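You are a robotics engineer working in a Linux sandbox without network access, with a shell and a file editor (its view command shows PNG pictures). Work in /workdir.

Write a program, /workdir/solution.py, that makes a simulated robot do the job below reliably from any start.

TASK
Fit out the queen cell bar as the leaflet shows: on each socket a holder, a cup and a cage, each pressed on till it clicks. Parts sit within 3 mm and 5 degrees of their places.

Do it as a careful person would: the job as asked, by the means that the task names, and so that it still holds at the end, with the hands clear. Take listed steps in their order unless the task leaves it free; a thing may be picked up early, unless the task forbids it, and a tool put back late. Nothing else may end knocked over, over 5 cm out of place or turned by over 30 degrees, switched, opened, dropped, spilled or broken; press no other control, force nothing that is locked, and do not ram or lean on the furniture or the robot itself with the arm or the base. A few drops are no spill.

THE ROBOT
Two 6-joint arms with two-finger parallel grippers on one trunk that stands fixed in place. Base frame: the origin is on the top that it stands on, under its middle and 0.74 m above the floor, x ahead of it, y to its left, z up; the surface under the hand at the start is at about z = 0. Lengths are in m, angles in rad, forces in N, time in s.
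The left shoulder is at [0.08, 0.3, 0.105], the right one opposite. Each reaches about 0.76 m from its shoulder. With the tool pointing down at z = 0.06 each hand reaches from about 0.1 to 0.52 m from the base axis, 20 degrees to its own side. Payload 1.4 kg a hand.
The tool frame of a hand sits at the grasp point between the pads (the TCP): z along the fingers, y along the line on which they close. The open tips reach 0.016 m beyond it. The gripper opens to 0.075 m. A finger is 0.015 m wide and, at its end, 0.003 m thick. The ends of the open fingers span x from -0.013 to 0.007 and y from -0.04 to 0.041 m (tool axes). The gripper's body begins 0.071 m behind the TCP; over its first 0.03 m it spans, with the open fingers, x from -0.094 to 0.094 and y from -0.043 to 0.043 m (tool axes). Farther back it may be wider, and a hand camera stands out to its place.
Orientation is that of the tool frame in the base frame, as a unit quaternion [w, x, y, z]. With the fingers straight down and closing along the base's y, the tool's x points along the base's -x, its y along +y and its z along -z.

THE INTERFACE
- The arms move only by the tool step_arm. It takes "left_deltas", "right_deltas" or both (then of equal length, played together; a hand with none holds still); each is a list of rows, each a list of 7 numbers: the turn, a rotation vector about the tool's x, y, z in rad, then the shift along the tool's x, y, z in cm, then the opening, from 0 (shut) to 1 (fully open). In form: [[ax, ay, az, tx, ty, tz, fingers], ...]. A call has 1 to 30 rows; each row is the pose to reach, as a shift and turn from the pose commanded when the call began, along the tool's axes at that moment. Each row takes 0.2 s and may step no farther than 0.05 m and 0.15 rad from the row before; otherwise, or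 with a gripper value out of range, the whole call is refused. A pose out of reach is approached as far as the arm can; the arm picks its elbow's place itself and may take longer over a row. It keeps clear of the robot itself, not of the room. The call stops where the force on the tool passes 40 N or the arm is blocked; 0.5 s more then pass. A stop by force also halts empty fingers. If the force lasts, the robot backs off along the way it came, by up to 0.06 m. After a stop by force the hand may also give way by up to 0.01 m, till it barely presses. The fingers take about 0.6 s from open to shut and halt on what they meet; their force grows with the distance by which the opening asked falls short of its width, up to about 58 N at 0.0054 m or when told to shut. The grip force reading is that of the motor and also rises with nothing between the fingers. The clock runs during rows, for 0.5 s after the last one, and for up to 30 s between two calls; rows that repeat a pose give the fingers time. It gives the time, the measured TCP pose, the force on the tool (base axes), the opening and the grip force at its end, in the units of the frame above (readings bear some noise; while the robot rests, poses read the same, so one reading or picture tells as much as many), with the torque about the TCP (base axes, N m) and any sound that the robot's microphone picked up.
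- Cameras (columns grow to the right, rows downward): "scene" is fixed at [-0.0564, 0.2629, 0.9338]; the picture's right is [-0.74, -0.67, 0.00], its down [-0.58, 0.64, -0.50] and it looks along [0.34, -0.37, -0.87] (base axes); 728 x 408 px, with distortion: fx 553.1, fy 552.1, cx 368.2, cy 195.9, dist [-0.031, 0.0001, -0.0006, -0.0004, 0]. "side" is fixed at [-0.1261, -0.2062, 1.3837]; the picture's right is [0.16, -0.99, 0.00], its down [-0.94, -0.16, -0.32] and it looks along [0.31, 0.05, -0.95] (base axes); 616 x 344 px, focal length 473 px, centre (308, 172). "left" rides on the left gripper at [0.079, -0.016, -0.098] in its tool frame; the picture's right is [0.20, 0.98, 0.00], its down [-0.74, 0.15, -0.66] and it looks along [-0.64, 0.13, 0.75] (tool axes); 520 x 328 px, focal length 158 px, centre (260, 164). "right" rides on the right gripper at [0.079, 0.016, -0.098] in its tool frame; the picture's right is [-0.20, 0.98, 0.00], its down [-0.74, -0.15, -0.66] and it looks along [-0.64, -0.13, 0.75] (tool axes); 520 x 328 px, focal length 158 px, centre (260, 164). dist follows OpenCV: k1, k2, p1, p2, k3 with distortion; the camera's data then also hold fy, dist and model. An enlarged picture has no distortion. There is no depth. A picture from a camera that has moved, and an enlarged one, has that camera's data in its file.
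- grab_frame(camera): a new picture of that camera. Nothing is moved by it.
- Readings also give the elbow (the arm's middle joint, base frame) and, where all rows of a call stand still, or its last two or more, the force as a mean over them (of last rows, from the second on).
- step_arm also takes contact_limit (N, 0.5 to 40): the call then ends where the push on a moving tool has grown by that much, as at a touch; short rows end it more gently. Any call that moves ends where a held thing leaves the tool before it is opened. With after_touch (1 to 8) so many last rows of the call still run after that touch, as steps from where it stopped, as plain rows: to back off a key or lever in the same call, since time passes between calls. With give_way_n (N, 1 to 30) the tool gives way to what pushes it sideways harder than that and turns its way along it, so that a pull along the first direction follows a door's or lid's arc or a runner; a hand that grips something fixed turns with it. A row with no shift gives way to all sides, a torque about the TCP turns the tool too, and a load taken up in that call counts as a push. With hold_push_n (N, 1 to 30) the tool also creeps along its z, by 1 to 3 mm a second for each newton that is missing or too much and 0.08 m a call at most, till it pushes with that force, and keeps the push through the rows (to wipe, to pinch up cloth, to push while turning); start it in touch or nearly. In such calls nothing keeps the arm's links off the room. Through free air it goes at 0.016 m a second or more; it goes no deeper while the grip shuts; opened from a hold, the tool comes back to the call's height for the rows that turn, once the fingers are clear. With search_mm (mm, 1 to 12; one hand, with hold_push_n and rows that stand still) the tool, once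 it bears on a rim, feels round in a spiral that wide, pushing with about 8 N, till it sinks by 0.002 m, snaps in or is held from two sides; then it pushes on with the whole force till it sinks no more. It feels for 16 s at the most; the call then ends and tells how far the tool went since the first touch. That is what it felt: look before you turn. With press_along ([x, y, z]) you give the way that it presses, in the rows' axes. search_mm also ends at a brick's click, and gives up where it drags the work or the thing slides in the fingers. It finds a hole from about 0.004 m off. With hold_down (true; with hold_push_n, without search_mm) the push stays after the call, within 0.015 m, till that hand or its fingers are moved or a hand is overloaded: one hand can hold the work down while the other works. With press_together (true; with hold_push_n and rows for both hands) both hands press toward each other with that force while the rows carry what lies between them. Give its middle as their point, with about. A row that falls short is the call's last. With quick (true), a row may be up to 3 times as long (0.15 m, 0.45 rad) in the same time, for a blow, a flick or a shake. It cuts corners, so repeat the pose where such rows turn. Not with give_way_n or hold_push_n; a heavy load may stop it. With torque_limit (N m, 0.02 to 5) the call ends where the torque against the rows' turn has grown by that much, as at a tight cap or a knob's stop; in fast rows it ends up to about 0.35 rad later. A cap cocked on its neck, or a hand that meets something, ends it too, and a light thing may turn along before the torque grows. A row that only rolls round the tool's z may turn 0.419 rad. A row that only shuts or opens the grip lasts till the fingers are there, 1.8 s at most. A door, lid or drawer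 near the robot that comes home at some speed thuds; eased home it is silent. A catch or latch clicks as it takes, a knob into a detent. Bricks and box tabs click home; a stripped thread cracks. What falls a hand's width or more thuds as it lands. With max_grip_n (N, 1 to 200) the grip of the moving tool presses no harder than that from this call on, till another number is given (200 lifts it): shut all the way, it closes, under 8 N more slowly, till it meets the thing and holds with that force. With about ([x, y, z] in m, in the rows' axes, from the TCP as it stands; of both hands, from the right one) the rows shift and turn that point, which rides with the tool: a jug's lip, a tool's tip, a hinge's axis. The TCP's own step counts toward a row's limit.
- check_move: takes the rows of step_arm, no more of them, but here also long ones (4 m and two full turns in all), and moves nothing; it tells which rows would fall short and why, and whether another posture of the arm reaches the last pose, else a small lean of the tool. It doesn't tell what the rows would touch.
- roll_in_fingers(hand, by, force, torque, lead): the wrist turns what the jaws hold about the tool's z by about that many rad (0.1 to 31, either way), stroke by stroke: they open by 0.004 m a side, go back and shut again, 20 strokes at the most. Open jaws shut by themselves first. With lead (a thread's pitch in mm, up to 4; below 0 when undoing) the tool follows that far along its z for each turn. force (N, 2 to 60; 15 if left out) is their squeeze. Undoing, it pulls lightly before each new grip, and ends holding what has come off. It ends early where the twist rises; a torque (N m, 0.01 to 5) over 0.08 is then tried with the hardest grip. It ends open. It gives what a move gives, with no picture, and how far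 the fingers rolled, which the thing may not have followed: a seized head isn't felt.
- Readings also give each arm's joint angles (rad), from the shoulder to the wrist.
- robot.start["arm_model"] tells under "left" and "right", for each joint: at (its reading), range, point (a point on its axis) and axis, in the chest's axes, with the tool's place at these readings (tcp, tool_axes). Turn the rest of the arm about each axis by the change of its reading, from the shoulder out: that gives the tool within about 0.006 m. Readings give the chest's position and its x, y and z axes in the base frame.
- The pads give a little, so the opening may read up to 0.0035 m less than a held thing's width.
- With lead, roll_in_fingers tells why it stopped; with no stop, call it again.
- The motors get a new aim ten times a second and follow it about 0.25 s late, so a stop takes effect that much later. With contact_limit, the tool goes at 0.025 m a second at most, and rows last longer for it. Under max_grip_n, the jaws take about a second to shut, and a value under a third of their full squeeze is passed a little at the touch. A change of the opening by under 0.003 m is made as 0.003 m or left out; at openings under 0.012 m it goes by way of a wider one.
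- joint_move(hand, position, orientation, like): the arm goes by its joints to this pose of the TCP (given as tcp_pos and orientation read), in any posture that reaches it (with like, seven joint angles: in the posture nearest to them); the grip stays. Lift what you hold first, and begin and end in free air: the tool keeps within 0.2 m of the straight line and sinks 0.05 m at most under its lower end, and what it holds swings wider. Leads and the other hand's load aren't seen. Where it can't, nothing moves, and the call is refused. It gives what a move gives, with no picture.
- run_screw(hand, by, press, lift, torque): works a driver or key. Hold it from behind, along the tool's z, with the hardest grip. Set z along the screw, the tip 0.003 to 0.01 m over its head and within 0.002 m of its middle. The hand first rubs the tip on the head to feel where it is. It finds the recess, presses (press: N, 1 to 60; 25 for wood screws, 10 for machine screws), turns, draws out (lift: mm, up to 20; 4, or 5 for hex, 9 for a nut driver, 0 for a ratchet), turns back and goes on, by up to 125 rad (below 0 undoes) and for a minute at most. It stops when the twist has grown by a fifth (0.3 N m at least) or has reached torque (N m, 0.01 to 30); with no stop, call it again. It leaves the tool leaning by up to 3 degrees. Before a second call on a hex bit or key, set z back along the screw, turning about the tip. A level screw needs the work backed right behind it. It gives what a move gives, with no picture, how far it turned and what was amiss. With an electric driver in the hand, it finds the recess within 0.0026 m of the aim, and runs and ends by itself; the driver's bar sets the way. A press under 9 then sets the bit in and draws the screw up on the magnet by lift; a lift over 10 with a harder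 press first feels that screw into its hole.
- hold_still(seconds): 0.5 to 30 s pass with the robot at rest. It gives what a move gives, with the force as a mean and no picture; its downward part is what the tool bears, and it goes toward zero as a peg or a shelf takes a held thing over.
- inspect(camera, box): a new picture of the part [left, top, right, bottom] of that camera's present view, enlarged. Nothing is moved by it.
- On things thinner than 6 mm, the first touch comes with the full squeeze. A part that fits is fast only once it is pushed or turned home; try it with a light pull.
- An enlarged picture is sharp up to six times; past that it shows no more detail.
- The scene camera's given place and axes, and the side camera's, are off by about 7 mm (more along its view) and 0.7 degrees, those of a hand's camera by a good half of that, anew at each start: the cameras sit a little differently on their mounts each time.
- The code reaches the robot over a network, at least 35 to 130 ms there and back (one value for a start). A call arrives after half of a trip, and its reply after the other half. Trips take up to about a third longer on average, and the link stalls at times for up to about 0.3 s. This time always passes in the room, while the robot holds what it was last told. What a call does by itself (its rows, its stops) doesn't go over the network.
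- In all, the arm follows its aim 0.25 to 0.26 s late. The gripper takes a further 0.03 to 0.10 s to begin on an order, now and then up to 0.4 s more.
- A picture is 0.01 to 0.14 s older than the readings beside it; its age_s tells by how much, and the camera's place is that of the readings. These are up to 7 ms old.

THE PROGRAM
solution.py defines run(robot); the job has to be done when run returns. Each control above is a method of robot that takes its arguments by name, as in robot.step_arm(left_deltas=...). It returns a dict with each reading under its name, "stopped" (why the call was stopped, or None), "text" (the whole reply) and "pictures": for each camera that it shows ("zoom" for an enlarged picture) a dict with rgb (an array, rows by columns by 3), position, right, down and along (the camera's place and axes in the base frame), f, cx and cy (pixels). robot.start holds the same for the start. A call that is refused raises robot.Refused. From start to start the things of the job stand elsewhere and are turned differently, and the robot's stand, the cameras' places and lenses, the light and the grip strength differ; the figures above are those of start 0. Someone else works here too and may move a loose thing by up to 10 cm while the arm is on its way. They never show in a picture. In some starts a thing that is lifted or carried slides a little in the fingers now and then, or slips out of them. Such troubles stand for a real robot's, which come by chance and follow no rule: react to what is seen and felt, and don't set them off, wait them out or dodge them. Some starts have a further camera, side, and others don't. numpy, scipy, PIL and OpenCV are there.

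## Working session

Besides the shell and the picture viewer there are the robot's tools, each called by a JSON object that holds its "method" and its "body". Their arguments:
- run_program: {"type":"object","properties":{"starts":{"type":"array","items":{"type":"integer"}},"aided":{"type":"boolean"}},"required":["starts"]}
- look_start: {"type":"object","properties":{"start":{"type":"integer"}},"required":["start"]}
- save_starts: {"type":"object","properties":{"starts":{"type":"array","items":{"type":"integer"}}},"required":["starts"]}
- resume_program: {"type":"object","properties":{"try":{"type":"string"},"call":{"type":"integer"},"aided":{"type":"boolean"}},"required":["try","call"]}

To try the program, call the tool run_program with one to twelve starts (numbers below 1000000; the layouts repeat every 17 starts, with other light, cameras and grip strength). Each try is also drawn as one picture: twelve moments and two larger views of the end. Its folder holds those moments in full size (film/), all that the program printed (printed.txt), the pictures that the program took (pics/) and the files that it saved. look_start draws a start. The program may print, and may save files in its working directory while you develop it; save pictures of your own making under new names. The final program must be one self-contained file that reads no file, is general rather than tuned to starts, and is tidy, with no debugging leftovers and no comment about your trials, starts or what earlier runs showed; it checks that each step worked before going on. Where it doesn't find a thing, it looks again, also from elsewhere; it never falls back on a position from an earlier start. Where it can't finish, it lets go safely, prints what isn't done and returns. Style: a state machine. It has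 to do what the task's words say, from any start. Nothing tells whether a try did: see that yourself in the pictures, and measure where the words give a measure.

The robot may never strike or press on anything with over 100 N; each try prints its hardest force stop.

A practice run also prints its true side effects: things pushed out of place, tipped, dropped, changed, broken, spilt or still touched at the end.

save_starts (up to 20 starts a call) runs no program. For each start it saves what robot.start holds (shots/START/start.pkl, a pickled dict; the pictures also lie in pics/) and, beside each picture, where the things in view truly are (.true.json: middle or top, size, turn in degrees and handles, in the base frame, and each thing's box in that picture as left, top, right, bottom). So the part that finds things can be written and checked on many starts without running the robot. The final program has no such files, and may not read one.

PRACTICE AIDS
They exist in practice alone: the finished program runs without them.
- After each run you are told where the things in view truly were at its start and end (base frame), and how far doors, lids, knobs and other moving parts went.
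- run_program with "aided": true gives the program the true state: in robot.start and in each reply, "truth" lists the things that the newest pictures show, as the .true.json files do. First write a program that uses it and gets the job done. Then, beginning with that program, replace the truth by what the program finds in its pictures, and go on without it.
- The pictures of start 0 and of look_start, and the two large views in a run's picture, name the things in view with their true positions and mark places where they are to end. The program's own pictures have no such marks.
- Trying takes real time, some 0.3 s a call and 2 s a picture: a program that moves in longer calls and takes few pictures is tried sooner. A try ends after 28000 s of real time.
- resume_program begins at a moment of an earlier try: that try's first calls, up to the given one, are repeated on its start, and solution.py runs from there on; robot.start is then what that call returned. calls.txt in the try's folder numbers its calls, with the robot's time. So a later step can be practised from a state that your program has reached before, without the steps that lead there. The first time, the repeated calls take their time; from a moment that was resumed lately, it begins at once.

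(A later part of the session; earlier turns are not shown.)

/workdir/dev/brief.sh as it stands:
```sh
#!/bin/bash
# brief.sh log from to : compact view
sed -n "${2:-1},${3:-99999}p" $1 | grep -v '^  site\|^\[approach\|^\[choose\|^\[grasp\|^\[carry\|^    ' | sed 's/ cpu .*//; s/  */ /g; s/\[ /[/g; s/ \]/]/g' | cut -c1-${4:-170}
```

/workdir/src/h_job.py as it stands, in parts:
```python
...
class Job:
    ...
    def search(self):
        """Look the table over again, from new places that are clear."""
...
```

```bash
cd /workdir; grep -n 'seen.*39[0-9]\.[0-9]* *-2[67]' runs/017_start0/log.txt | cut -c1-200 | sed 's/  */ /g'; bash dev/brief.sh runs/017_start1/log.txt 1620 1632 200;  bash dev/brief.sh runs/017_start4/log.txt 1532 1550 200; cd dev; python3 pics.py 17_0 161 162 163 17_1 594 595 596 17_4 616 617 618
```

```text
393: seen #160 [ 395.16 -275.59 3.5 ] moved [ 1.06 4.04 -1.41] turned 1 ev 1.00 was 0.40 face [23.42 2.33] TRUE-est [-1.31 -4.04 2.5 ] tilt 90
 PLAN cup [530.28 112.39 5.07] [0.37 0.93 -0.01] l p[530. 124. 20.] b68 t41 l18 g24 c3.9 sNone
 seen #593 [533.53 113.2 2.81] moved [3.25 0.81 -2.26] turned 2 ev 0.72 was 0.06 face [22.55 1.62] TRUE-est [-0.28 -1.42 3.19] tilt 90
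 follow #594 sup 0.98 n 86 [533.55 112.54 2.1] tool [15.07 -5.07 35.56] gamma 46.6 side -0.1 gap 24.0 TRUE-est [-0.3 -0.77 3.9] tilt 90
 touch [0. -1.62 -3.35 -5.04 -5.06] [2.3, 0.8, 6.0]
 follow #595 sup 0.80 n 85 [535.38 117.88 1.74] tool [4.87 1.44 16.34] gamma 45.8 side -2.4 gap 24.0 TRUE-est [-2.13 -6.1 4.26] tilt 90
 follow #596 sup 0.72 n 86 [536.08 118.26 2.08] tool [2.89 2.13 17.9] gamma 46.6 side -0.5 gap 24.0 TRUE-est [-2.84 -6.48 3.92] tilt 90
 grip False 0.0000 want [3.17 0. 18.61] seen [2.82 -2.14 19.49]
[finish] call 4338 t 3330
END [1 1 2 1 1] {'survey': 1, 'choose': 1001, 'approach': 97, 'grasp': 38, 'carry': 139, 'align': 46, 'press': 9, 'release': 6, 'set_down': 28, 'recover': 6, 'withdraw': 2, 'search': 5} calls 4342 rea
 PLAN cup [276.54 -92.04 7.62] [0.26 -0.96 0.02] r p[281. -98. 21.] b105 t-37 l-10 g24 c4.1 sNone
 seen #615 [276.86 -89.61 4.17] moved [0.32 2.43 -3.45] turned 179 ev 0.00 was 0.44 face [1.68 5.72] TRUE-est [0.12 -2.07 1.83] tilt 90
 follow #616 sup 0.99 n 88 [278.14 -88.97 6.5] tool [-13.71 5.72 30.76] gamma -50.9 side 0.8 gap 24.0 TRUE-est [-1.15 -2.71 -0.5] tilt 90
 touch [0. -1.47 -1.78 -2.22] [0.7, -0.6, 7.3]
 follow #617 sup 0.57 n 115 [280.98 -88.43 10.76] tool [-1.33 1.67 13.73] gamma -50.6 side -0.7 gap 24.0 TRUE-est [-3.99 -3.25 -4.76] tilt 90
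 follow #618 sup 0.59 n 116 [280.63 -88.91 10.79] tool [-1.7 0.09 14.27] gamma -50.5 side 0.3 gap 24.0 TRUE-est [-3.64 -2.77 -4.79] tilt 90
 grip False 0.0000 want [-2.54 -0. 14.63] seen [-4.58 -1.45 15.74]
[finish] call 4254 t 3492
END [2 1 1 1 1] {'survey': 1, 'choose': 1001, 'approach': 58, 'grasp': 41, 'carry': 114, 'align': 25, 'press': 11, 'release': 6, 'withdraw': 8, 'set_down': 31, 'search': 3} calls 4258 real 1884
```

View /workdir/v/a.png

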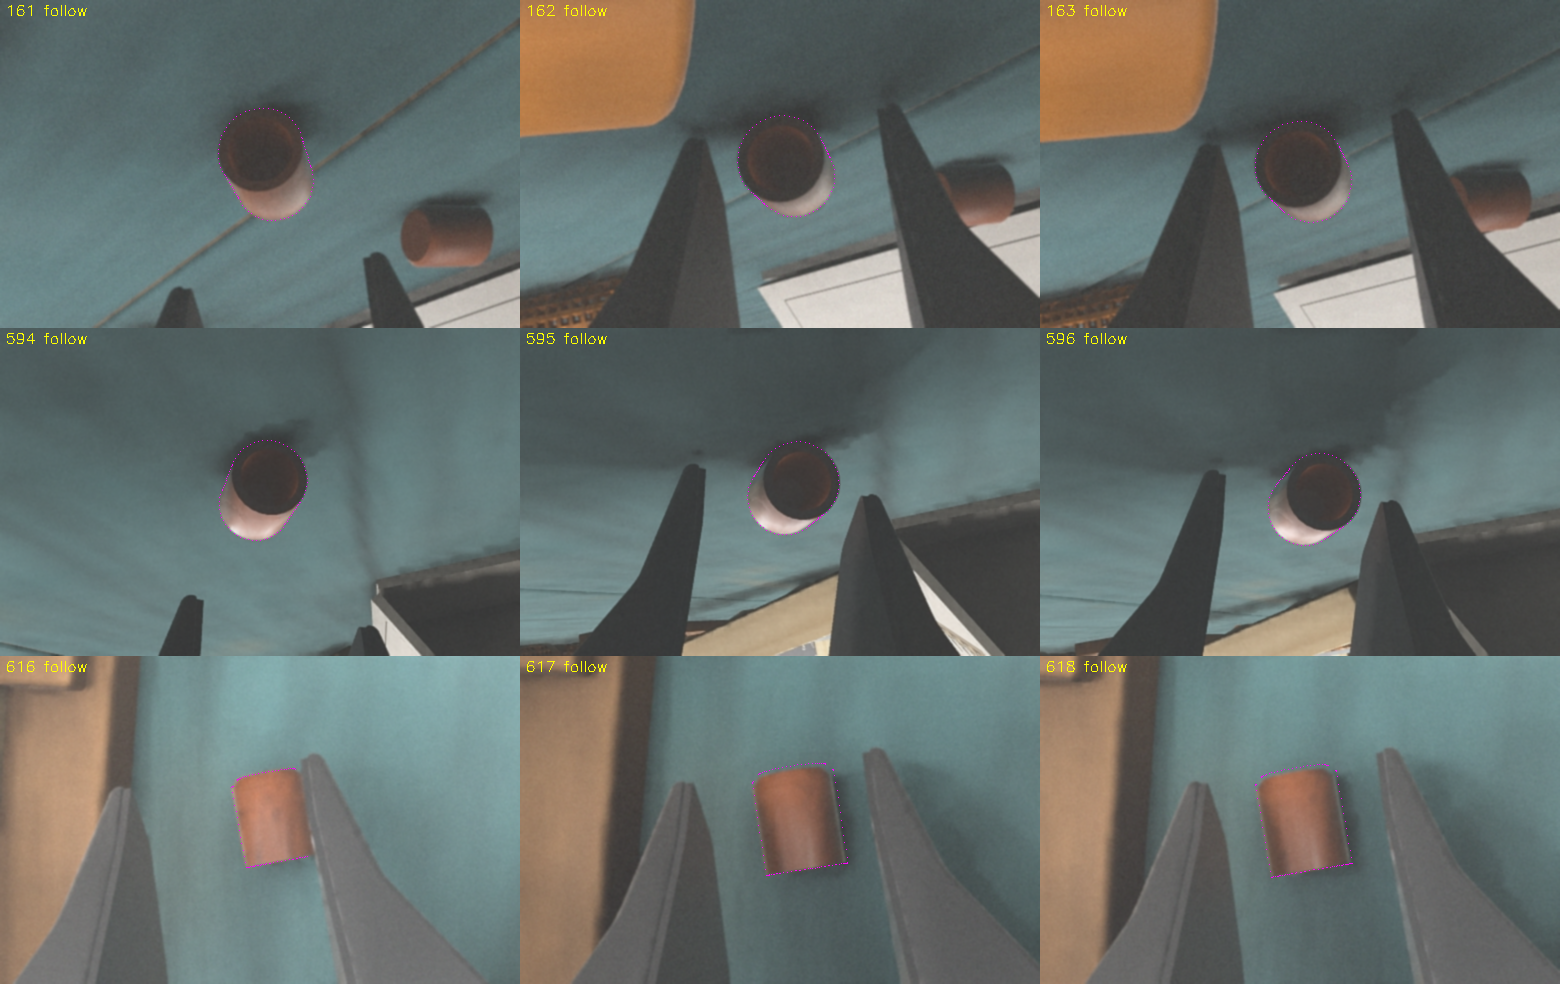

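```bash
cd /workdir; sed -n 385,400p runs/017_start0/log.txt | cut -c1-120 | grep '^\['; sed -n 1003,1045p runs/017_start0/calls.txt | cut -c1-200; ls runs/017_start0/ck | sort -n | awk '$1+0>980 && $1+0<1050'; cat build.py
```

```text
[regrip] call 997 t 884 cpu 43 mem 256 filled [1 1 1 1 0]
[release] call 997 t 884 cpu 43 mem 256 filled [1 1 1 1 0]
[choose] call 1006 t 893 cpu 43 mem 256 filled [1 1 1 1 1]
[approach] call 1008 t 893 cpu 44 mem 256 filled [1 1 1 1 1]
[grasp] call 1013 t 899 cpu 44 mem 256 filled [1 1 1 1 1]
[choose] call 1048 t 934 cpu 44 mem 256 filled [1 1 1 1 1]
1003 891.5 s joint_move
1004 892.8 s hold_still
1005 892.9 s inspect
1006 893.1 s inspect
1007 893.9 s check_move
1008 894.1 s check_move
1009 895.5 s step_arm
1010 896.5 s joint_move
1011 897.7 s joint_move
1012 898.9 s hold_still
1013 899.0 s inspect
1014 900.0 s joint_move
1015 901.2 s hold_still
1016 901.3 s inspect
1017 902.2 s joint_move
1018 903.4 s hold_still
1019 904.3 s joint_move
1020 905.4 s hold_still
1021 906.3 s joint_move
1022 907.4 s hold_still
1023 908.3 s joint_move
1024 909.5 s hold_still
1025 910.4 s joint_move
1026 911.6 s hold_still
1027 912.4 s joint_move
1028 913.6 s hold_still
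1029 913.7 s inspect
1030 914.6 s joint_move
1031 915.8 s hold_still
1032 916.6 s joint_move
1033 917.8 s hold_still
1034 918.7 s joint_move
1035 919.8 s hold_still
1036 920.7 s joint_move
1037 921.8 s hold_still
1038 922.0 s inspect
1039 924.1 s step_arm
1040 924.9 s joint_move
1041 926.1 s hold_still
1042 927.5 s step_arm
1043 928.4 s joint_move
1044 929.5 s hold_still
1045 930.4 s joint_move
1006.pkl
1048.pkl
import glob,sys,re
src=''.join(open(f).read() for f in sorted(glob.glob('/workdir/src/*.py')))
args=sys.argv[1:]
if '--final' in args:
    src=''.join(l for l in src.splitlines(True) if not l.rstrip().endswith('# DEV'))
else:
    src+=open('/workdir/dev/trace.py').read()
    for a in args:
        src+=('\nRESUME=%r\n'%a) if a.endswith('.pkl') else open(a).read()
open('/workdir/solution.py','w').write(src)
compile(src,'solution.py','exec')
```

```bash
cd /workdir; cat > solution.py <<'EOF'
import numpy as np, cv2
def run(robot):
    def show(tag, r):
        print(tag, r.get('right_tcp_pos'), r.get('right_joint angles'), r.get('right_finger_gap'), r.get('right_force'), r.get('right_grasp_force'), r.get('stopped'))
    n=[0]
    def pic(tag):
        r = robot.inspect(camera='right', box=[190,110,330,198]); p=r['pictures']['zoom']
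        n[0]+=1; cv2.imwrite('p%d.png'%n[0], p['rgb'][:,:,::-1])
        T=[t for t in r.get('truth') or [] if t['name'].endswith('cup')]
        t=min(T,key=lambda t:np.linalg.norm(np.array(t['centre'])-[.39,-.28,0])) if T else {}
        print('  pic', n[0], tag, p['position'], p['along'], t.get('centre'), t.get('tilt'), 'right_joint angles' in r)
    show('still', robot.hold_still(seconds=0.5)); pic('before')
    show('zero', robot.step_arm(right_deltas=[[0,0,0,0,0,0,0.0238/0.075]]*3)); pic('zero rows')
    show('still', robot.hold_still(seconds=0.5)); pic('still')
    show('g17', robot.step_arm(right_deltas=[[0,0,0,0,0,0,0.017/0.075]]*3)); pic('17')
    show('shut', robot.step_arm(right_deltas=[[0,0,0,0,0,0,0]]*3, max_grip_n=25)); pic('shut')
    show('still', robot.hold_still(seconds=0.5)); pic('still')
EOF
```

```text
(no output)
```

{"method": "resume_program", "body": {"try": "017_start0", "call": 1038, "aided": true}}

```text
start 0: the program ran to its end; ended at 931 s after 12 calls; force stops 0; side effects: qc cup4 is still touched; picture: runs/018_start0/film.png
truly, at the start (base frame, m): cup holder middle [0.316, -0.032, 0.008], turned -165.0 degrees; queen cell cup middle [0.212, 0.136, 0.006], turned 10.0 degrees; cell cage middle [0.324, 0.038, 0.012], turned 161.0 degrees; cup holder middle [0.432, -0.169, 0.008], turned 177.0 degrees; queen cell cup middle [0.26, 0.051, 0.006], turned -66.0 degrees; cell cage middle [0.207, -0.55, 0.012], turned -149.0 degrees; cup holder middle [0.367, 0.173, 0.008], turned -149.0 degrees; queen cell cup middle [0.462, -0.306, 0.006], turned -175.0 degrees; cell cage middle [0.319, -0.215, 0.012], turned 107.0 degrees; cup holder middle [0.465, 0.058, 0.008], turned -5.0 degrees; queen cell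 cup middle [0.397, 0.068, 0.006], turned 55.0 degrees; cell cage middle [0.429, -0.091, 0.012], turned 141.0 degrees; cup holder middle [0.548, 0.096, 0.008], turned 151.0 degrees; queen cell cup middle [0.406, -0.282, 0.006], turned -50.0 degrees; cell cage middle [0.429, -0.427, 0.012], turned -33.0 degrees; leaflet middle [0.612, -0.244, 0.133], turned -97.0 degrees
truly, at the end (base frame, m): cup holder middle [0.235, -0.068, 0.035], turned -105.0 degrees; queen cell cup middle [0.212, 0.136, 0.006], turned 10.0 degrees; cell cage middle [0.324, 0.038, 0.012], turned 161.0 degrees; cup holder middle [0.235, -0.236, 0.035], turned -93.0 degrees; queen cell cup middle [0.26, 0.051, 0.006], turned -66.0 degrees; cell cage middle [0.207, -0.55, 0.012], turned -149.0 degrees; cup holder middle [0.235, -0.124, 0.035], turned 3.0 degrees; queen cell cup middle [0.462, -0.306, 0.006], turned -175.0 degrees; cell cage middle [0.319, -0.215, 0.012], turned 107.0 degrees; cup holder middle [0.235, -0.18, 0.035], turned 64.0 degrees; queen cell cup middle [0.397, 0.068, 0.006], turned 55.0 degrees; cell cage middle [0.429, -0.091, 0.012], turned 141.0 degrees; cup holder middle [0.231, -0.26, 0.032], turned 11.0 degrees; queen cell cup middle [0.405, -0.283, 0.006], turned -139.0 degrees; cell cage middle [0.429, -0.427, 0.012], turned -33.0 degrees; cell bar middle [0.235, -0.18, 0.024], turned -90.0 degrees
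still [0.3963, -0.2657, 0.0224] [0.333, 0.094, 0.0, 2.251, 0.401, 2.271, 1.073] 0.0238 [0.5, -0.6, -0.8] 0.0 None
  pic 1 before [ 0.3278 -0.1605  0.0371] [ 0.5443 -0.8343 -0.0871] [0.406, -0.282, 0.006] 90 False
zero [0.3962, -0.2655, 0.0224] [0.333, 0.094, 0.0, 2.251, 0.401, 2.271, 1.073] 0.0238 [1.0, 0.2, -1.3] 0.0 None
  pic 2 zero rows [ 0.3277 -0.1604  0.0371] [ 0.5446 -0.8341 -0.0871] [0.406, -0.282, 0.006] 90 False
still [0.3961, -0.2655, 0.0224] [0.333, 0.094, 0.0, 2.251, 0.403, 2.271, 1.073] 0.0238 [0.9, -0.5, -0.3] 0.1 None
  pic 3 still [ 0.3276 -0.1605  0.0371] [ 0.5445 -0.8342 -0.0872] [0.406, -0.282, 0.006] 90 False
g17 [0.3951, -0.2663, 0.0222] [0.333, 0.094, 0.0, 2.251, 0.408, 2.272, 1.073] 0.0168 [0.5, -0.8, -0.2] 0.0 None
  pic 4 17 [ 0.3267 -0.1611  0.0368] [ 0.544  -0.8346 -0.0864] [0.406, -0.282, 0.006] 90 False
shut [0.3944, -0.2668, 0.0222] [0.333, 0.094, 0.0, 2.251, 0.412, 2.276, 1.073] 0.0109 [0.0, -0.8, 0.1] 24.8 None
  pic 5 shut [ 0.3259 -0.1616  0.0366] [ 0.5431 -0.8353 -0.0857] [0.405, -0.283, 0.006] 90 False
still [0.3944, -0.2671, 0.0222] [0.333, 0.094, 0.0, 2.251, 0.412, 2.276, 1.073] 0.0109 [0.2, -0.6, 0.7] 24.7 None
  pic 6 still [ 0.326  -0.162   0.0366] [ 0.5423 -0.8358 -0.0856] [0.405, -0.283, 0.006] 90 False
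```

```bash
cd /workdir; cat > solution.py <<'EOF'
import numpy as np, cv2
def run(robot):
    def show(tag, r):
        print(tag, r.get('right_tcp_pos'), r.get('right_joint angles'), r.get('right_finger_gap'), r.get('right_force'), r.get('right_grasp_force'), r.get('stopped'))
    n=[0]
    def pic(tag):
        r = robot.inspect(camera='right', box=[150,90,370,229]); p=r['pictures']['zoom']
        n[0]+=1; cv2.imwrite('p%d.png'%n[0], p['rgb'][:,:,::-1])
        T=[t for t in r.get('truth') or [] if t['name'].endswith('cup')]
        t=min(T,key=lambda t:np.linalg.norm(np.array(t['centre'])-[.39,-.28,0])) if T else {}
        print('  pic', n[0], tag, p['position'], p['along'], t.get('centre'), t.get('tilt'), 'right_joint angles' in r)
    show('shut', robot.step_arm(right_deltas=[[0,0,0,0,0,0,0]]*3, max_grip_n=25)); pic('shut')
    show('still', robot.hold_still(seconds=0.5)); pic('still')
EOF
```

```text
(no output)
```

{"method": "resume_program", "body": {"try": "017_start0", "call": 1038, "aided": true}}

```text
start 0: the program ran to its end; ended at 926 s after 4 calls; force stops 0; side effects: none; picture: runs/019_start0/film.png
truly, at the start (base frame, m): cup holder middle [0.316, -0.032, 0.008], turned -165.0 degrees; queen cell cup middle [0.212, 0.136, 0.006], turned 10.0 degrees; cell cage middle [0.324, 0.038, 0.012], turned 161.0 degrees; cup holder middle [0.432, -0.169, 0.008], turned 177.0 degrees; queen cell cup middle [0.26, 0.051, 0.006], turned -66.0 degrees; cell cage middle [0.207, -0.55, 0.012], turned -149.0 degrees; cup holder middle [0.367, 0.173, 0.008], turned -149.0 degrees; queen cell cup middle [0.462, -0.306, 0.006], turned -175.0 degrees; cell cage middle [0.319, -0.215, 0.012], turned 107.0 degrees; cup holder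 middle [0.465, 0.058, 0.008], turned -5.0 degrees; queen cell cup middle [0.397, 0.068, 0.006], turned 55.0 degrees; cell cage middle [0.429, -0.091, 0.012], turned 141.0 degrees; cup holder middle [0.548, 0.096, 0.008], turned 151.0 degrees; queen cell cup middle [0.406, -0.282, 0.006], turned -50.0 degrees; cell cage middle [0.429, -0.427, 0.012], turned -33.0 degrees; leaflet middle [0.612, -0.244, 0.133], turned -97.0 degrees
truly, at the end (base frame, m): cup holder middle [0.235, -0.068, 0.035], turned -105.0 degrees; queen cell cup middle [0.212, 0.136, 0.006], turned 10.0 degrees; cell cage middle [0.324, 0.038, 0.012], turned 161.0 degrees; cup holder middle [0.235, -0.236, 0.035], turned -93.0 degrees; queen cell cup middle [0.26, 0.051, 0.006], turned -66.0 degrees; cell cage middle [0.207, -0.55, 0.012], turned -149.0 degrees; cup holder middle [0.235, -0.124, 0.035], turned 3.0 degrees; queen cell cup middle [0.462, -0.306, 0.006], turned -175.0 degrees; cell cage middle [0.319, -0.215, 0.012], turned 107.0 degrees; cup holder middle [0.235, -0.18, 0.035], turned 64.0 degrees; queen cell cup middle [0.397, 0.068, 0.006], turned 55.0 degrees; cell cage middle [0.429, -0.091, 0.012], turned 141.0 degrees; cup holder middle [0.231, -0.26, 0.032], turned 11.0 degrees; queen cell cup middle [0.412, -0.29, 0.006], turned 52.0 degrees; cell cage middle [0.429, -0.427, 0.012], turned -33.0 degrees; cell bar middle [0.235, -0.18, 0.024], turned -90.0 degrees
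shut [0.3946, -0.2668, 0.0223] [0.333, 0.094, 0.0, 2.251, 0.412, 2.276, 1.073] 0.0003 [1.0, -1.3, -0.7] 0.0 None
  pic 1 shut [ 0.3261 -0.1614  0.0367] [ 0.5433 -0.8352 -0.085 ] [0.412, -0.29, 0.006] 90 False
still [0.3946, -0.2668, 0.0223] [0.333, 0.094, 0.0, 2.251, 0.412, 2.276, 1.073] 0.0003 [0.1, -0.2, 0.2] 0.0 None
  pic 2 still [ 0.3261 -0.1614  0.0367] [ 0.5433 -0.8352 -0.085 ] [0.412, -0.29, 0.006] 90 False
```

```bash
cd /workdir; cat > dev/t42.py <<'EOF'
import re,sys,glob,numpy as np
np.set_printoptions(precision=1,suppress=True,linewidth=200)
def arr(s): return np.array(s.split(),float)
for f in sorted(glob.glob('/workdir/runs/%s_start*/log.txt'%sys.argv[1])):
    L=open(f).read().splitlines();kind=None
    for i,l in enumerate(L):
        if l.startswith('  PLAN'): kind=l.split()[1];plan=l
        if l.startswith('  grip True') and kind==sys.argv[2]:
            fo=L[i-1];he=next((x for x in L[i+1:i+4] if x.startswith('  held')),None)
            if not he: continue
            g=lambda s:(float(re.search(r'sup (\S+)',s)[1]),arr(re.search(r'tool \[(.*?)\]',s)[1]),float(re.search(r'gamma (\S+)',s)[1]),arr(re.search(r'TRUE-est \[(.*?)\]',s)[1]),int(s.split()[-1]),re.search(r'#\d+',s)[0])
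            a,b=g(fo),g(he);seen=arr(re.search(r'seen \[(.*?)\]',l)[1])
            if abs(abs(a[2])-float(sys.argv[3]))>12: continue
            print(f.split('/')[3][4:],a[5],'sup %.2f %.2f'%(a[0],b[0]),'follow',a[1],'post',seen,'held',b[1],'gam %.0f %.0f'%(a[2],b[2]),'true tilt',b[4],'T-e',a[3],b[3],re.search(r' t\S+ l\S+',plan)[0],'gap',l.split()[2])
EOF
python3 dev/t42.py 017 cup 46
```

```text
start0 #168 sup 0.99 0.98 follow [-0.1  1.2 16.5] post [ 2.1  1.3 16. ] held [ 1.6 -0.7 15.5] gam 47 45 true tilt 90 T-e [ 1.3  0.1 -1.7] [ 2.9 -1.5 -1.9]  t44 l0 gap 0.0111
start0 #237 sup 1.00 1.00 follow [ 0.5  0.4 15.4] post [-0.9  0.3 15.5] held [-0.3 -0.1 16.3] gam 48 49 true tilt 90 T-e [-0.1  6.2 -0.7] [-0.2  5.  -1.1]  t44 l0 gap 0.0109
start0 #271 sup 0.84 0.76 follow [ 1.3 -0.4 14.2] post [ 1.6  1.8 15. ] held [ 0.8  0.5 14. ] gam 44 42 true tilt 89 T-e [-2.4 -6.1  3.5] [-1.6 -5.   3.2]  t44 l0 gap 0.0108
start0 #409 sup 0.97 1.00 follow [-0.2 -0.1 12.5] post [ 0.9 -2.  12.2] held [-0.4  0.2 12.5] gam -52 -52 true tilt 90 T-e [-1.  -1.8 -3.4] [-2.  -2.  -4.4]  t-38 l0 gap 0.0112
start0 #436 sup 0.98 1.00 follow [-0.2  0.4 12.3] post [ 0.2 -1.  11.9] held [-0.6  0.1 12.4] gam -52 -51 true tilt 89 T-e [-1.2 -3.3 -2.8] [-3.  -2.7 -3.6]  t-38 l0 gap 0.0112
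start0 #445 sup 0.95 1.00 follow [-1.1  0.6 12.8] post [-0.5 -0.5 13. ] held [-0.9  0.1 12.5] gam -54 -52 true tilt 90 T-e [-2.3 -4.2 -3.3] [-2.5 -2.7 -3.3]  t-38 l0 gap 0.0112
start0 #454 sup 0.97 1.00 follow [-1.7  0.3 11.7] post [-1.3 -0.4 11.5] held [-1.1  0.2 11.1] gam -52 -51 true tilt 90 T-e [-2.  -4.2 -3.1] [-3.2 -2.8 -3.8]  t-38 l0 gap 0.0112
start0 #567 sup 0.69 0.90 follow [ 0.1  1.  15.2] post [ 0.5 -1.8 15.3] held [ 0.   0.3 14.8] gam 46 44 true tilt 90 T-e [-4.5  2.7  1.2] [-4.2  2.4  1.1]  t44 l0 gap 0.0109
start1 #103 sup 0.92 0.97 follow [-0.3  0.4 15.4] post [ 0.9 -1.4 14.3] held [ 0.4  0.7 14.1] gam 45 44 true tilt 90 T-e [-4.5  2.   2.7] [-4.4  3.7  1.9]  t44 l0 gap 0.0108
start1 #178 sup 0.86 1.00 follow [-1.3  0.9 15.8] post [ 0.2  0.1 15.3] held [-0.9 -0.6 14. ] gam 47 46 true tilt 90 T-e [-2.  -0.3  2.4] [-1.9 -3.3  2.2]  t44 l0 gap 0.0108
start1 #189 sup 0.93 0.39 follow [ 0.1  1.5 15.1] post [ 1.3 -0.  15.3] held [ 1.6 -1.9 15.1] gam 46 42 true tilt 89 T-e [1.8 0.2 0.3] [-1.8  3.   2.4]  t44 l0 gap 0.0110
start1 #218 sup 0.91 1.00 follow [-0.5  0.3 15. ] post [ 0.4  0.4 14.6] held [ 0.2  0.7 14.6] gam 46 45 true tilt 90 T-e [-6.1  2.2  1.4] [-5.5  4.4  1.3]  t44 l0 gap 0.0108
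start1 #358 sup 0.90 0.94 follow [-0.4 -0.  14.8] post [ 0.4 -0.8 14.5] held [ 0.   0.8 14.4] gam 46 45 true tilt 90 T-e [-5.9  2.3  1.4] [-5.2  3.6  0.4]  t44 l0 gap 0.0108
start1 #440 sup 0.91 0.31 follow [-1.9 -0.  15.9] post [-0.6 -0.5 15.2] held [ 0.2  0.8 16.1] gam 48 48 true tilt 88 T-e [ 3.   3.8 -1.3] [ 3.3 -0.4  0.7]  t44 l0 gap 0.0110
start1 #479 sup 0.87 0.78 follow [ 0.5 -0.4 16.2] post [ 1.5 -2.  15.9] held [ 0.4 -1.  14.9] gam 45 44 true tilt 90 T-e [-3.   3.4 -0.5] [-2.6  1.4 -1.8]  t44 l0 gap 0.0110
start1 #526 sup 0.95 0.86 follow [-0.3  0.6 14.9] post [ 1.   1.1 14.4] held [ 0.2  1.2 13.7] gam 46 43 true tilt 88 T-e [-6.1  3.4  1.4] [-5.9  5.   1.1]  t44 l0 gap 0.0110
start4 #153 sup 0.94 0.88 follow [-0.4  0.3 15.6] post [-0.2  1.1 15.2] held [-0.8  0.5 14.3] gam 49 45 true tilt 90 T-e [ 0.5 -5.1  1.4] [ 4.6 -7.3 -0.8]  t44 l0 gap 0.0106
start4 #191 sup 0.93 1.00 follow [ 0.1 -0.2 14.7] post [ 1.2 -0.1 14. ] held [ 0.9 -0.5 13.7] gam 45 43 true tilt 90 T-e [-1.1  2.8  2.7] [-0.4  3.   1.9]  t44 l0 gap 0.0110
start4 #266 sup 0.65 0.47 follow [ 0.5 -0.1 15.3] post [-1.5 -1.1 16.6] held [-2.3  1.4 16. ] gam 45 47 true tilt 89 T-e [-2.8 -1.7  1.2] [-1.8  0.5  1.1]  t44 l0 gap 0.0108
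start4 #324 sup 0.94 1.00 follow [-0.6 -0.9 11.5] post [-0.7 -0.2 11.9] held [ 0.  -0.3 11.2] gam -54 -54 true tilt 89 T-e [-4.9  2.8 -0.4] [-4.4  2.7 -1.1]  t-38 l0 gap 0.0112
start4 #404 sup 0.65 0.56 follow [ 1.  -2.6 14.6] post [-0.2 -1.7 15.4] held [-1.5 -0.7 14.2] gam 44 46 true tilt 87 T-e [ 0.1 -0.3  0.4] [-0.1 -2.9 -1.2]  t44 l0 gap 0.0112
start4 #446 sup 0.99 0.52 follow [ 0.3 -1.1 14.8] post [-0.6  1.9 15.2] held [-1.3  0.  14.6] gam 46 47 true tilt 90 T-e [-0.9  2.5  0.5] [-1.1  3.  -0.8]  t44 l0 gap 0.0108
start4 #556 sup 0.66 0.78 follow [ 0.6  0.7 16.4] post [-0.4 -0.  16.7] held [-0.5 -1.1 16.4] gam 46 45 true tilt 90 T-e [ 0.6 -9.  -0.7] [ 0.2 -9.5 -0.1]  t44 l0 gap 0.0110
start4 #564 sup 0.92 1.00 follow [-2.7  0.9 13.6] post [-2.8 -0.2 14.3] held [-3.6 -0.1 15.7] gam -52 -52 true tilt 91 T-e [-0.4 -1.  -0.1] [-0.2 -1.6  0.1]  t-37 l10 gap 0.0106
start7 #89 sup 1.00 0.85 follow [-0.2 -1.1 15.4] post [ 1.5 -1.2 14.1] held [ 1.  -0.9 13.5] gam 44 41 true tilt 89 T-e [-8.9  5.2  1.6] [-9.5  6.8  1.4]  t44 l0 gap 0.0111
start7 #142 sup 0.74 1.00 follow [-2.  -1.5 12.4] post [-0.3  1.  13.3] held [-2.7  0.3 14.6] gam -51 -50 true tilt 91 T-e [-5.  -0.9 -4.6] [-3.6 -1.   0.4]  t-38 l0 gap 0.0111
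start7 #247 sup 0.80 0.97 follow [ 0.4 -0.6 14.9] post [ 0.5  0.5 15.5] held [-0.2 -0.9 15.1] gam 46 50 true tilt 89 T-e [-4.7 -4.8 -0.2] [-3.4 -6.8 -0.3]  t44 l0 gap 0.0107
start7 #307 sup 0.58 0.62 follow [ 2.  -0.9 16.5] post [ 1.8 -2.8 16.6] held [ 1.7  0.3 16.2] gam 44 41 true tilt 89 T-e [0.4 6.2 2.9] [3.8 4.7 3.6]  t43 l-10 gap 0.0107
start7 #429 sup 0.86 0.97 follow [-0.5 -1.8 15.3] post [-0.5  0.8 15.9] held [-1.7 -0.5 15.1] gam 44 47 true tilt 90 T-e [-3.  -3.  -2.2] [-2.1 -3.8 -2. ]  t44 l0 gap 0.0111
```

```bash
cd /workdir; cat > solution.py <<'EOF'
import numpy as np, cv2
def run(robot):
    def show(tag, r):
        print(tag, r.get('right_tcp_pos'), r.get('right_joint angles'), r.get('right_finger_gap'), r.get('right_force'), r.get('right_grasp_force'), r.get('stopped'), r['time_s'])
        return r
    n=[0]
    def pic(tag):
        r = robot.inspect(camera='right', box=[150,90,370,229]); p=r['pictures']['zoom']
        n[0]+=1; cv2.imwrite('p%d.png'%n[0], p['rgb'][:,:,::-1])
        T=[t for t in r.get('truth') or [] if t['name'].endswith('cup')]
        t=min(T,key=lambda t:np.linalg.norm(np.array(t['centre'])-[.39,-.28,0])) if T else {}
        print('  pic', n[0], tag, p['position'], p['along'], t.get('centre'), t.get('tilt'))
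    r = show('still', robot.hold_still(seconds=0.5))
    show('relax', robot.joint_move(hand='right', position=r['right_tcp_pos'], orientation=r['right_orientation'], like=r['right_joint angles']))
    show('still', robot.hold_still(seconds=0.5))
    show('shut', robot.step_arm(right_deltas=[[0,0,0,0,0,0,0]]*3, max_grip_n=6)); pic('shut')
    show('shut', robot.step_arm(right_deltas=[[0,0,0,0,0,0,0]]*3, max_grip_n=25)); pic('shut')
    show('still', robot.hold_still(seconds=0.5)); pic('still')
    show('open', robot.step_arm(right_deltas=[[0,0,0,0,0,0,0.32]]*3)); pic('open')
EOF
```

```text
(no output)
```

{"method": "resume_program", "body": {"try": "017_start0", "call": 1038, "aided": true}}

```text
start 0: the program ran to its end; ended at 932 s after 11 calls; force stops 0; side effects: none; picture: runs/020_start0/film.png
truly, at the start (base frame, m): cup holder middle [0.316, -0.032, 0.008], turned -165.0 degrees; queen cell cup middle [0.212, 0.136, 0.006], turned 10.0 degrees; cell cage middle [0.324, 0.038, 0.012], turned 161.0 degrees; cup holder middle [0.432, -0.169, 0.008], turned 177.0 degrees; queen cell cup middle [0.26, 0.051, 0.006], turned -66.0 degrees; cell cage middle [0.207, -0.55, 0.012], turned -149.0 degrees; cup holder middle [0.367, 0.173, 0.008], turned -149.0 degrees; queen cell cup middle [0.462, -0.306, 0.006], turned -175.0 degrees; cell cage middle [0.319, -0.215, 0.012], turned 107.0 degrees; cup holder middle [0.465, 0.058, 0.008], turned -5.0 degrees; queen cell cup middle [0.397, 0.068, 0.006], turned 55.0 degrees; cell cage middle [0.429, -0.091, 0.012], turned 141.0 degrees; cup holder middle [0.548, 0.096, 0.008], turned 151.0 degrees; queen cell cup middle [0.406, -0.282, 0.006], turned -50.0 degrees; cell cage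 middle [0.429, -0.427, 0.012], turned -33.0 degrees; leaflet middle [0.612, -0.244, 0.133], turned -97.0 degrees
truly, at the end (base frame, m): cup holder middle [0.235, -0.068, 0.035], turned -105.0 degrees; queen cell cup middle [0.212, 0.136, 0.006], turned 10.0 degrees; cell cage middle [0.324, 0.038, 0.012], turned 161.0 degrees; cup holder middle [0.235, -0.236, 0.035], turned -93.0 degrees; queen cell cup middle [0.26, 0.051, 0.006], turned -66.0 degrees; cell cage middle [0.207, -0.55, 0.012], turned -149.0 degrees; cup holder middle [0.235, -0.124, 0.035], turned 3.0 degrees; queen cell cup middle [0.462, -0.306, 0.006], turned -175.0 degrees; cell cage middle [0.319, -0.215, 0.012], turned 107.0 degrees; cup holder middle [0.235, -0.18, 0.035], turned 64.0 degrees; queen cell cup middle [0.397, 0.068, 0.006], turned 55.0 degrees; cell cage middle [0.429, -0.091, 0.012], turned 141.0 degrees; cup holder middle [0.231, -0.26, 0.032], turned 11.0 degrees; queen cell cup middle [0.409, -0.28, 0.006], turned 40.0 degrees; cell cage middle [0.429, -0.427, 0.012], turned -33.0 degrees; cell bar middle [0.235, -0.18, 0.024], turned -90.0 degrees
still [0.3963, -0.266, 0.0223] [0.333, 0.094, 0.0, 2.251, 0.401, 2.271, 1.073] 0.0238 [0.6, -0.1, -1.1] 0.0 None 923.1
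relax [0.3964, -0.2661, 0.0223] [0.332, 0.094, 0.0, 2.253, 0.4, 2.271, 1.072] 0.0239 [0.3, 0.2, -0.7] 0.0 None 924.0
still [0.3964, -0.266, 0.0223] [0.332, 0.094, 0.0, 2.253, 0.4, 2.271, 1.072] 0.0239 [-0.7, 0.1, -0.5] 0.1 None 925.1
shut [0.3963, -0.2663, 0.0223] [0.332, 0.094, 0.0, 2.253, 0.401, 2.271, 1.072] 0.0114 [0.7, -0.6, 0.2] 8.0 None 927.3
  pic 1 shut [ 0.3279 -0.161   0.0371] [ 0.5446 -0.8343 -0.0867] [0.407, -0.282, 0.006] 90
shut [0.3963, -0.2663, 0.0223] [0.332, 0.094, 0.0, 2.253, 0.401, 2.271, 1.072] 0.0111 [0.5, 0.9, 0.1] 20.8 None 928.7
  pic 2 shut [ 0.3279 -0.161   0.0371] [ 0.5446 -0.8343 -0.0867] [0.407, -0.282, 0.006] 90
still [0.3963, -0.2663, 0.0223] [0.332, 0.094, 0.0, 2.253, 0.401, 2.271, 1.072] 0.0111 [0.4, 0.4, -0.3] 20.6 None 930.0
  pic 3 still [ 0.3279 -0.161   0.0371] [ 0.5446 -0.8343 -0.0867] [0.407, -0.282, 0.006] 90
open [0.3963, -0.2663, 0.0223] [0.332, 0.094, 0.0, 2.253, 0.401, 2.271, 1.072] 0.0241 [-0.3, -0.2, 0.2] 0.1 None 931.7
  pic 4 open [ 0.3279 -0.161   0.0371] [ 0.5446 -0.8342 -0.0867] [0.409, -0.28, 0.006] 90
```

```bash
cd /workdir/dev; python3 pics.py 17_0 136 137 140 17_1 70 74 199 17_1 200 202 17_7 97 c3; grep -h '  held ' ../runs/017_start7/log.txt | sed -n 30,40p | cut -c1-150
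```

```text
  held #109 sup 0.21 n 62 [307.16 275.72  50.87] tool [-6.73  0.95 19.45] gamma 41.3 side -0.6 gap 10.7 TRUE-est [-3.66 -5.38  4.13] tilt 37
  held #111 sup 0.18 n 60 [236.46 279.95  74.06] tool [-2.59  0.75 22.78] gamma 2.1 side -0.6 gap 10.7 TRUE-est [-3.96 -1.61  2.94] tilt 1
  held #114 sup 0.20 n 60 [238.75 279.07  62.99] tool [-2.57  0.88 22.82] gamma 2.1 side -0.5 gap 10.7 TRUE-est [-4.25 -1.72  3.01] tilt 1
  held #117 sup 0.18 n 61 [245.28 278.15  51.92] tool [-9.3   1.42 23.72] gamma 38.8 side -0.4 gap 10.7 TRUE-est [-8.78 -1.8   7.08] tilt 28
  held #120 sup 0.14 n 84 [239.53 278.46  55.57] tool [-0.05 -0.14 34.6 ] gamma -7.0 side -0.8 gap 10.7 TRUE-est [-3.03 -0.12 14.43] tilt 7
  held #123 sup 0.28 n 81 [238.1  279.05  54.08] tool [-0.08  0.06 32.54] gamma -7.5 side -0.9 gap 10.7 TRUE-est [-2.59 -0.71 12.92] tilt 8
  held #126 sup 0.36 n 69 [240.98 278.51  56.03] tool [-17.38   2.45  32.96] gamma 40.0 side -0.9 gap 10.7 TRUE-est [-12.48  -3.16  17.97] tilt 22
  held #129 sup 0.40 n 62 [237.5  278.23  58.24] tool [-12.07   1.77  25.55] gamma 37.9 side -1.0 gap 10.7 TRUE-est [-10.    -2.89  10.76] tilt 27
  held #134 sup 0.24 n 63 [240.56 278.2   71.43] tool [-12.05   1.8   25.92] gamma 37.5 side -1.0 gap 10.7 TRUE-est [-11.05  -2.86  14.57] tilt 25
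  held #136 sup 0.25 n 57 [304.55 276.98  53.53] tool [-10.32   1.39  20.66] gamma 39.7 side -1.2 gap 10.7 TRUE-est [-2.04 -5.64 11.47] tilt 39
  held #143 sup 1.00 n 36 [307.14 279.3   53.63] tool [-2.68  0.27 14.63] gamma -49.5 side 0.1 gap 11.1 TRUE-est [-3.64 -0.96  0.37] tilt 91
```

View /workdir/v/a.png

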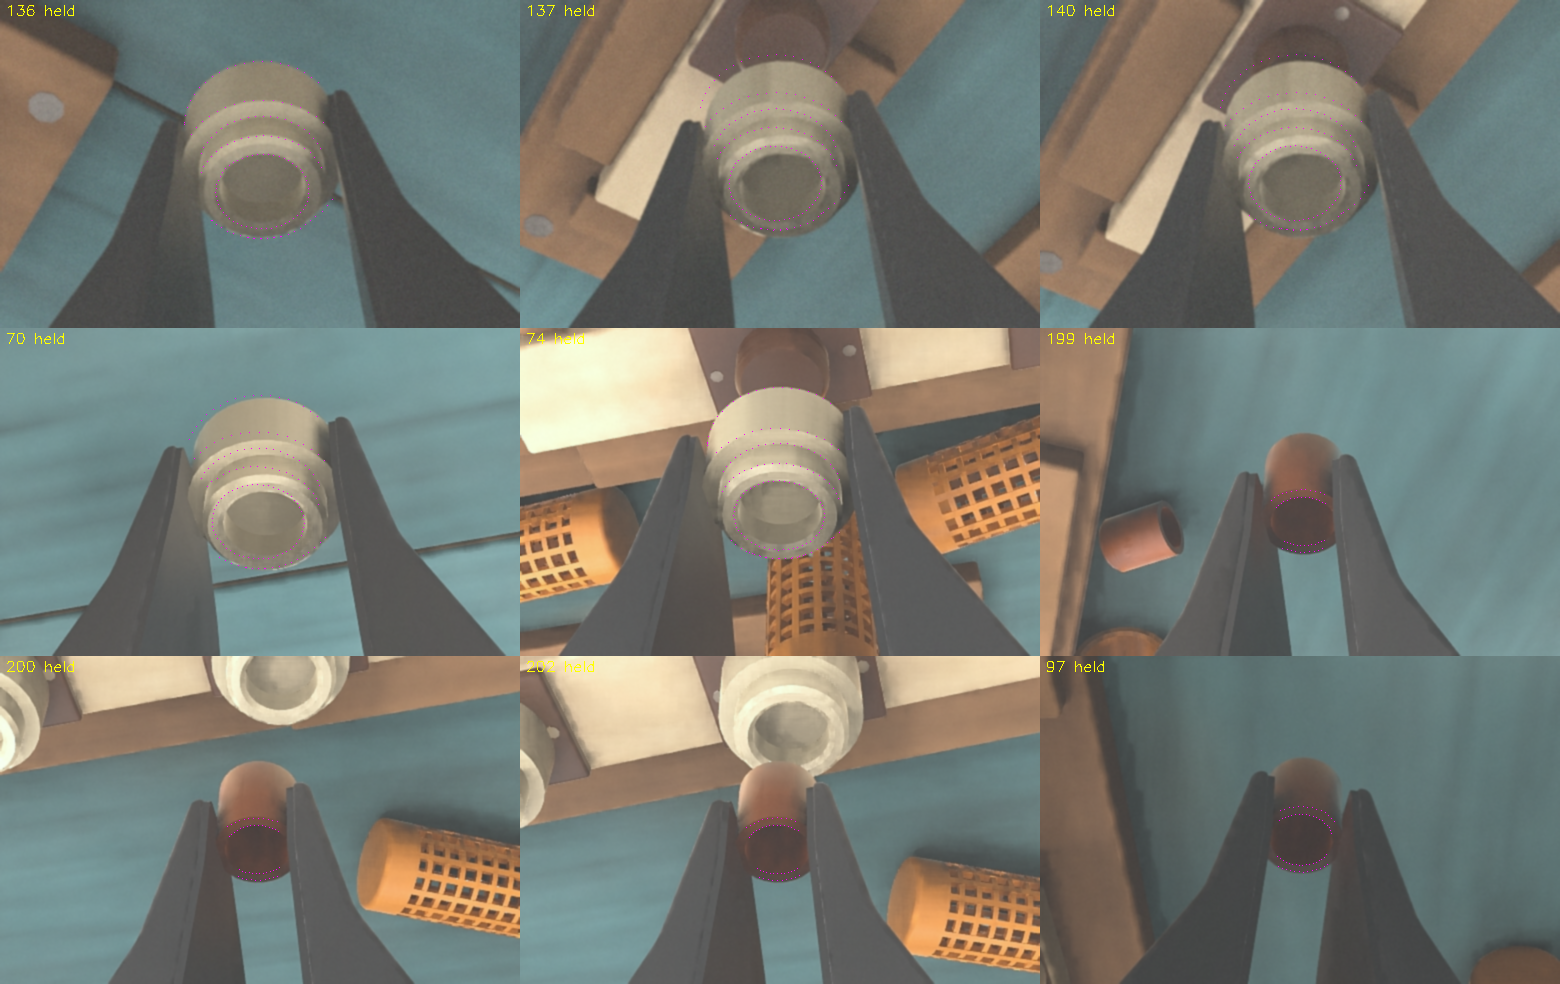

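```bash
cd /workdir; ls runs; ls runs/012_start0 | head -20; ls runs/012_start0/dbg | head -4; grep -c . runs/012_start0/log.txt; grep -n 'cage' runs/012_start0/log.txt | sed -n 8,22p | cut -c1-200; sed -n '/PLAN cage/,$p' runs/012_start0/log.txt | sed -n 18,62p | sed 's/  */ /g' | cut -c1-170
```

```text
002_start9
003_start9
004_start6
004_start9
005_start14
006_start9
007_start0
007_start1
007_start11
007_start14
007_start15
007_start3
007_start4
007_start7
008_start0
009_start0
010_start0
011_start0
012_start0
012_start1
012_start4
012_start7
013_start1
014_start7
015_start7
016_start1
016_start3
017_start0
017_start1
017_start4
017_start7
018_start0
019_start0
020_start0
calls.txt
ck
dbg
film
film.png
log.txt
pics
printed.txt
solution.py
survey120.pkl
0001.pkl
0001.png
0002.pkl
0002.png
942
190:    cage [ 199.84 -551.2     8.88] [ 0.54 -0.84  0.03] ev 0.56 TRUE-est [-5.32  3.61  3.12] tilt 90
191:    cage [ 420.91 -425.62    6.37] [0.5  0.86 0.04] ev 0.07 TRUE-est [-4.39  1.03  5.63] tilt 90
192:    cage [ 292.93 -166.6     9.55] [ 0.84  0.54 -0.07] ev 0.29 TRUE-est [-2.42  0.    2.45] tilt 90
193:    cage [312.46  40.3   13.51] [0.32 0.95 0.01] ev 0.39 TRUE-est [-0.94  0.1  -1.51] tilt 90
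194:    cage [416.99 -88.92  11.02] [0.61 0.79 0.03] ev 2.17 TRUE-est [-0.47  0.33  0.98] tilt 90
213:bar [ 223.7  -178.33   24.29] offset [12.48 -2.41  0.  ] true [ 235. -180.   24.] Counter({'cup': 5, 'cage': 5, 'holder': 4})
223:    cage [ 199.04 -550.66    9.21] [ 0.53 -0.85  0.02] ev 0.92 TRUE-est [-4.52  3.07  2.79] tilt 90
224:    cage [ 420.77 -425.13    7.19] [0.5  0.87 0.04] ev 0.00 TRUE-est [-4.25  0.53  4.81] tilt 90
225:    cage [ 292.42 -167.05   11.43] [ 0.85  0.52 -0.06] ev 0.60 TRUE-est [-1.9   0.45  0.57] tilt 90
226:    cage [312.43  40.15  13.34] [0.31 0.95 0.03] ev 0.27 TRUE-est [-0.91  0.26 -1.34] tilt 90
227:    cage [416.87 -89.02  10.91] [0.62 0.78 0.04] ev 0.90 TRUE-est [-0.35  0.42  1.09] tilt 90
```

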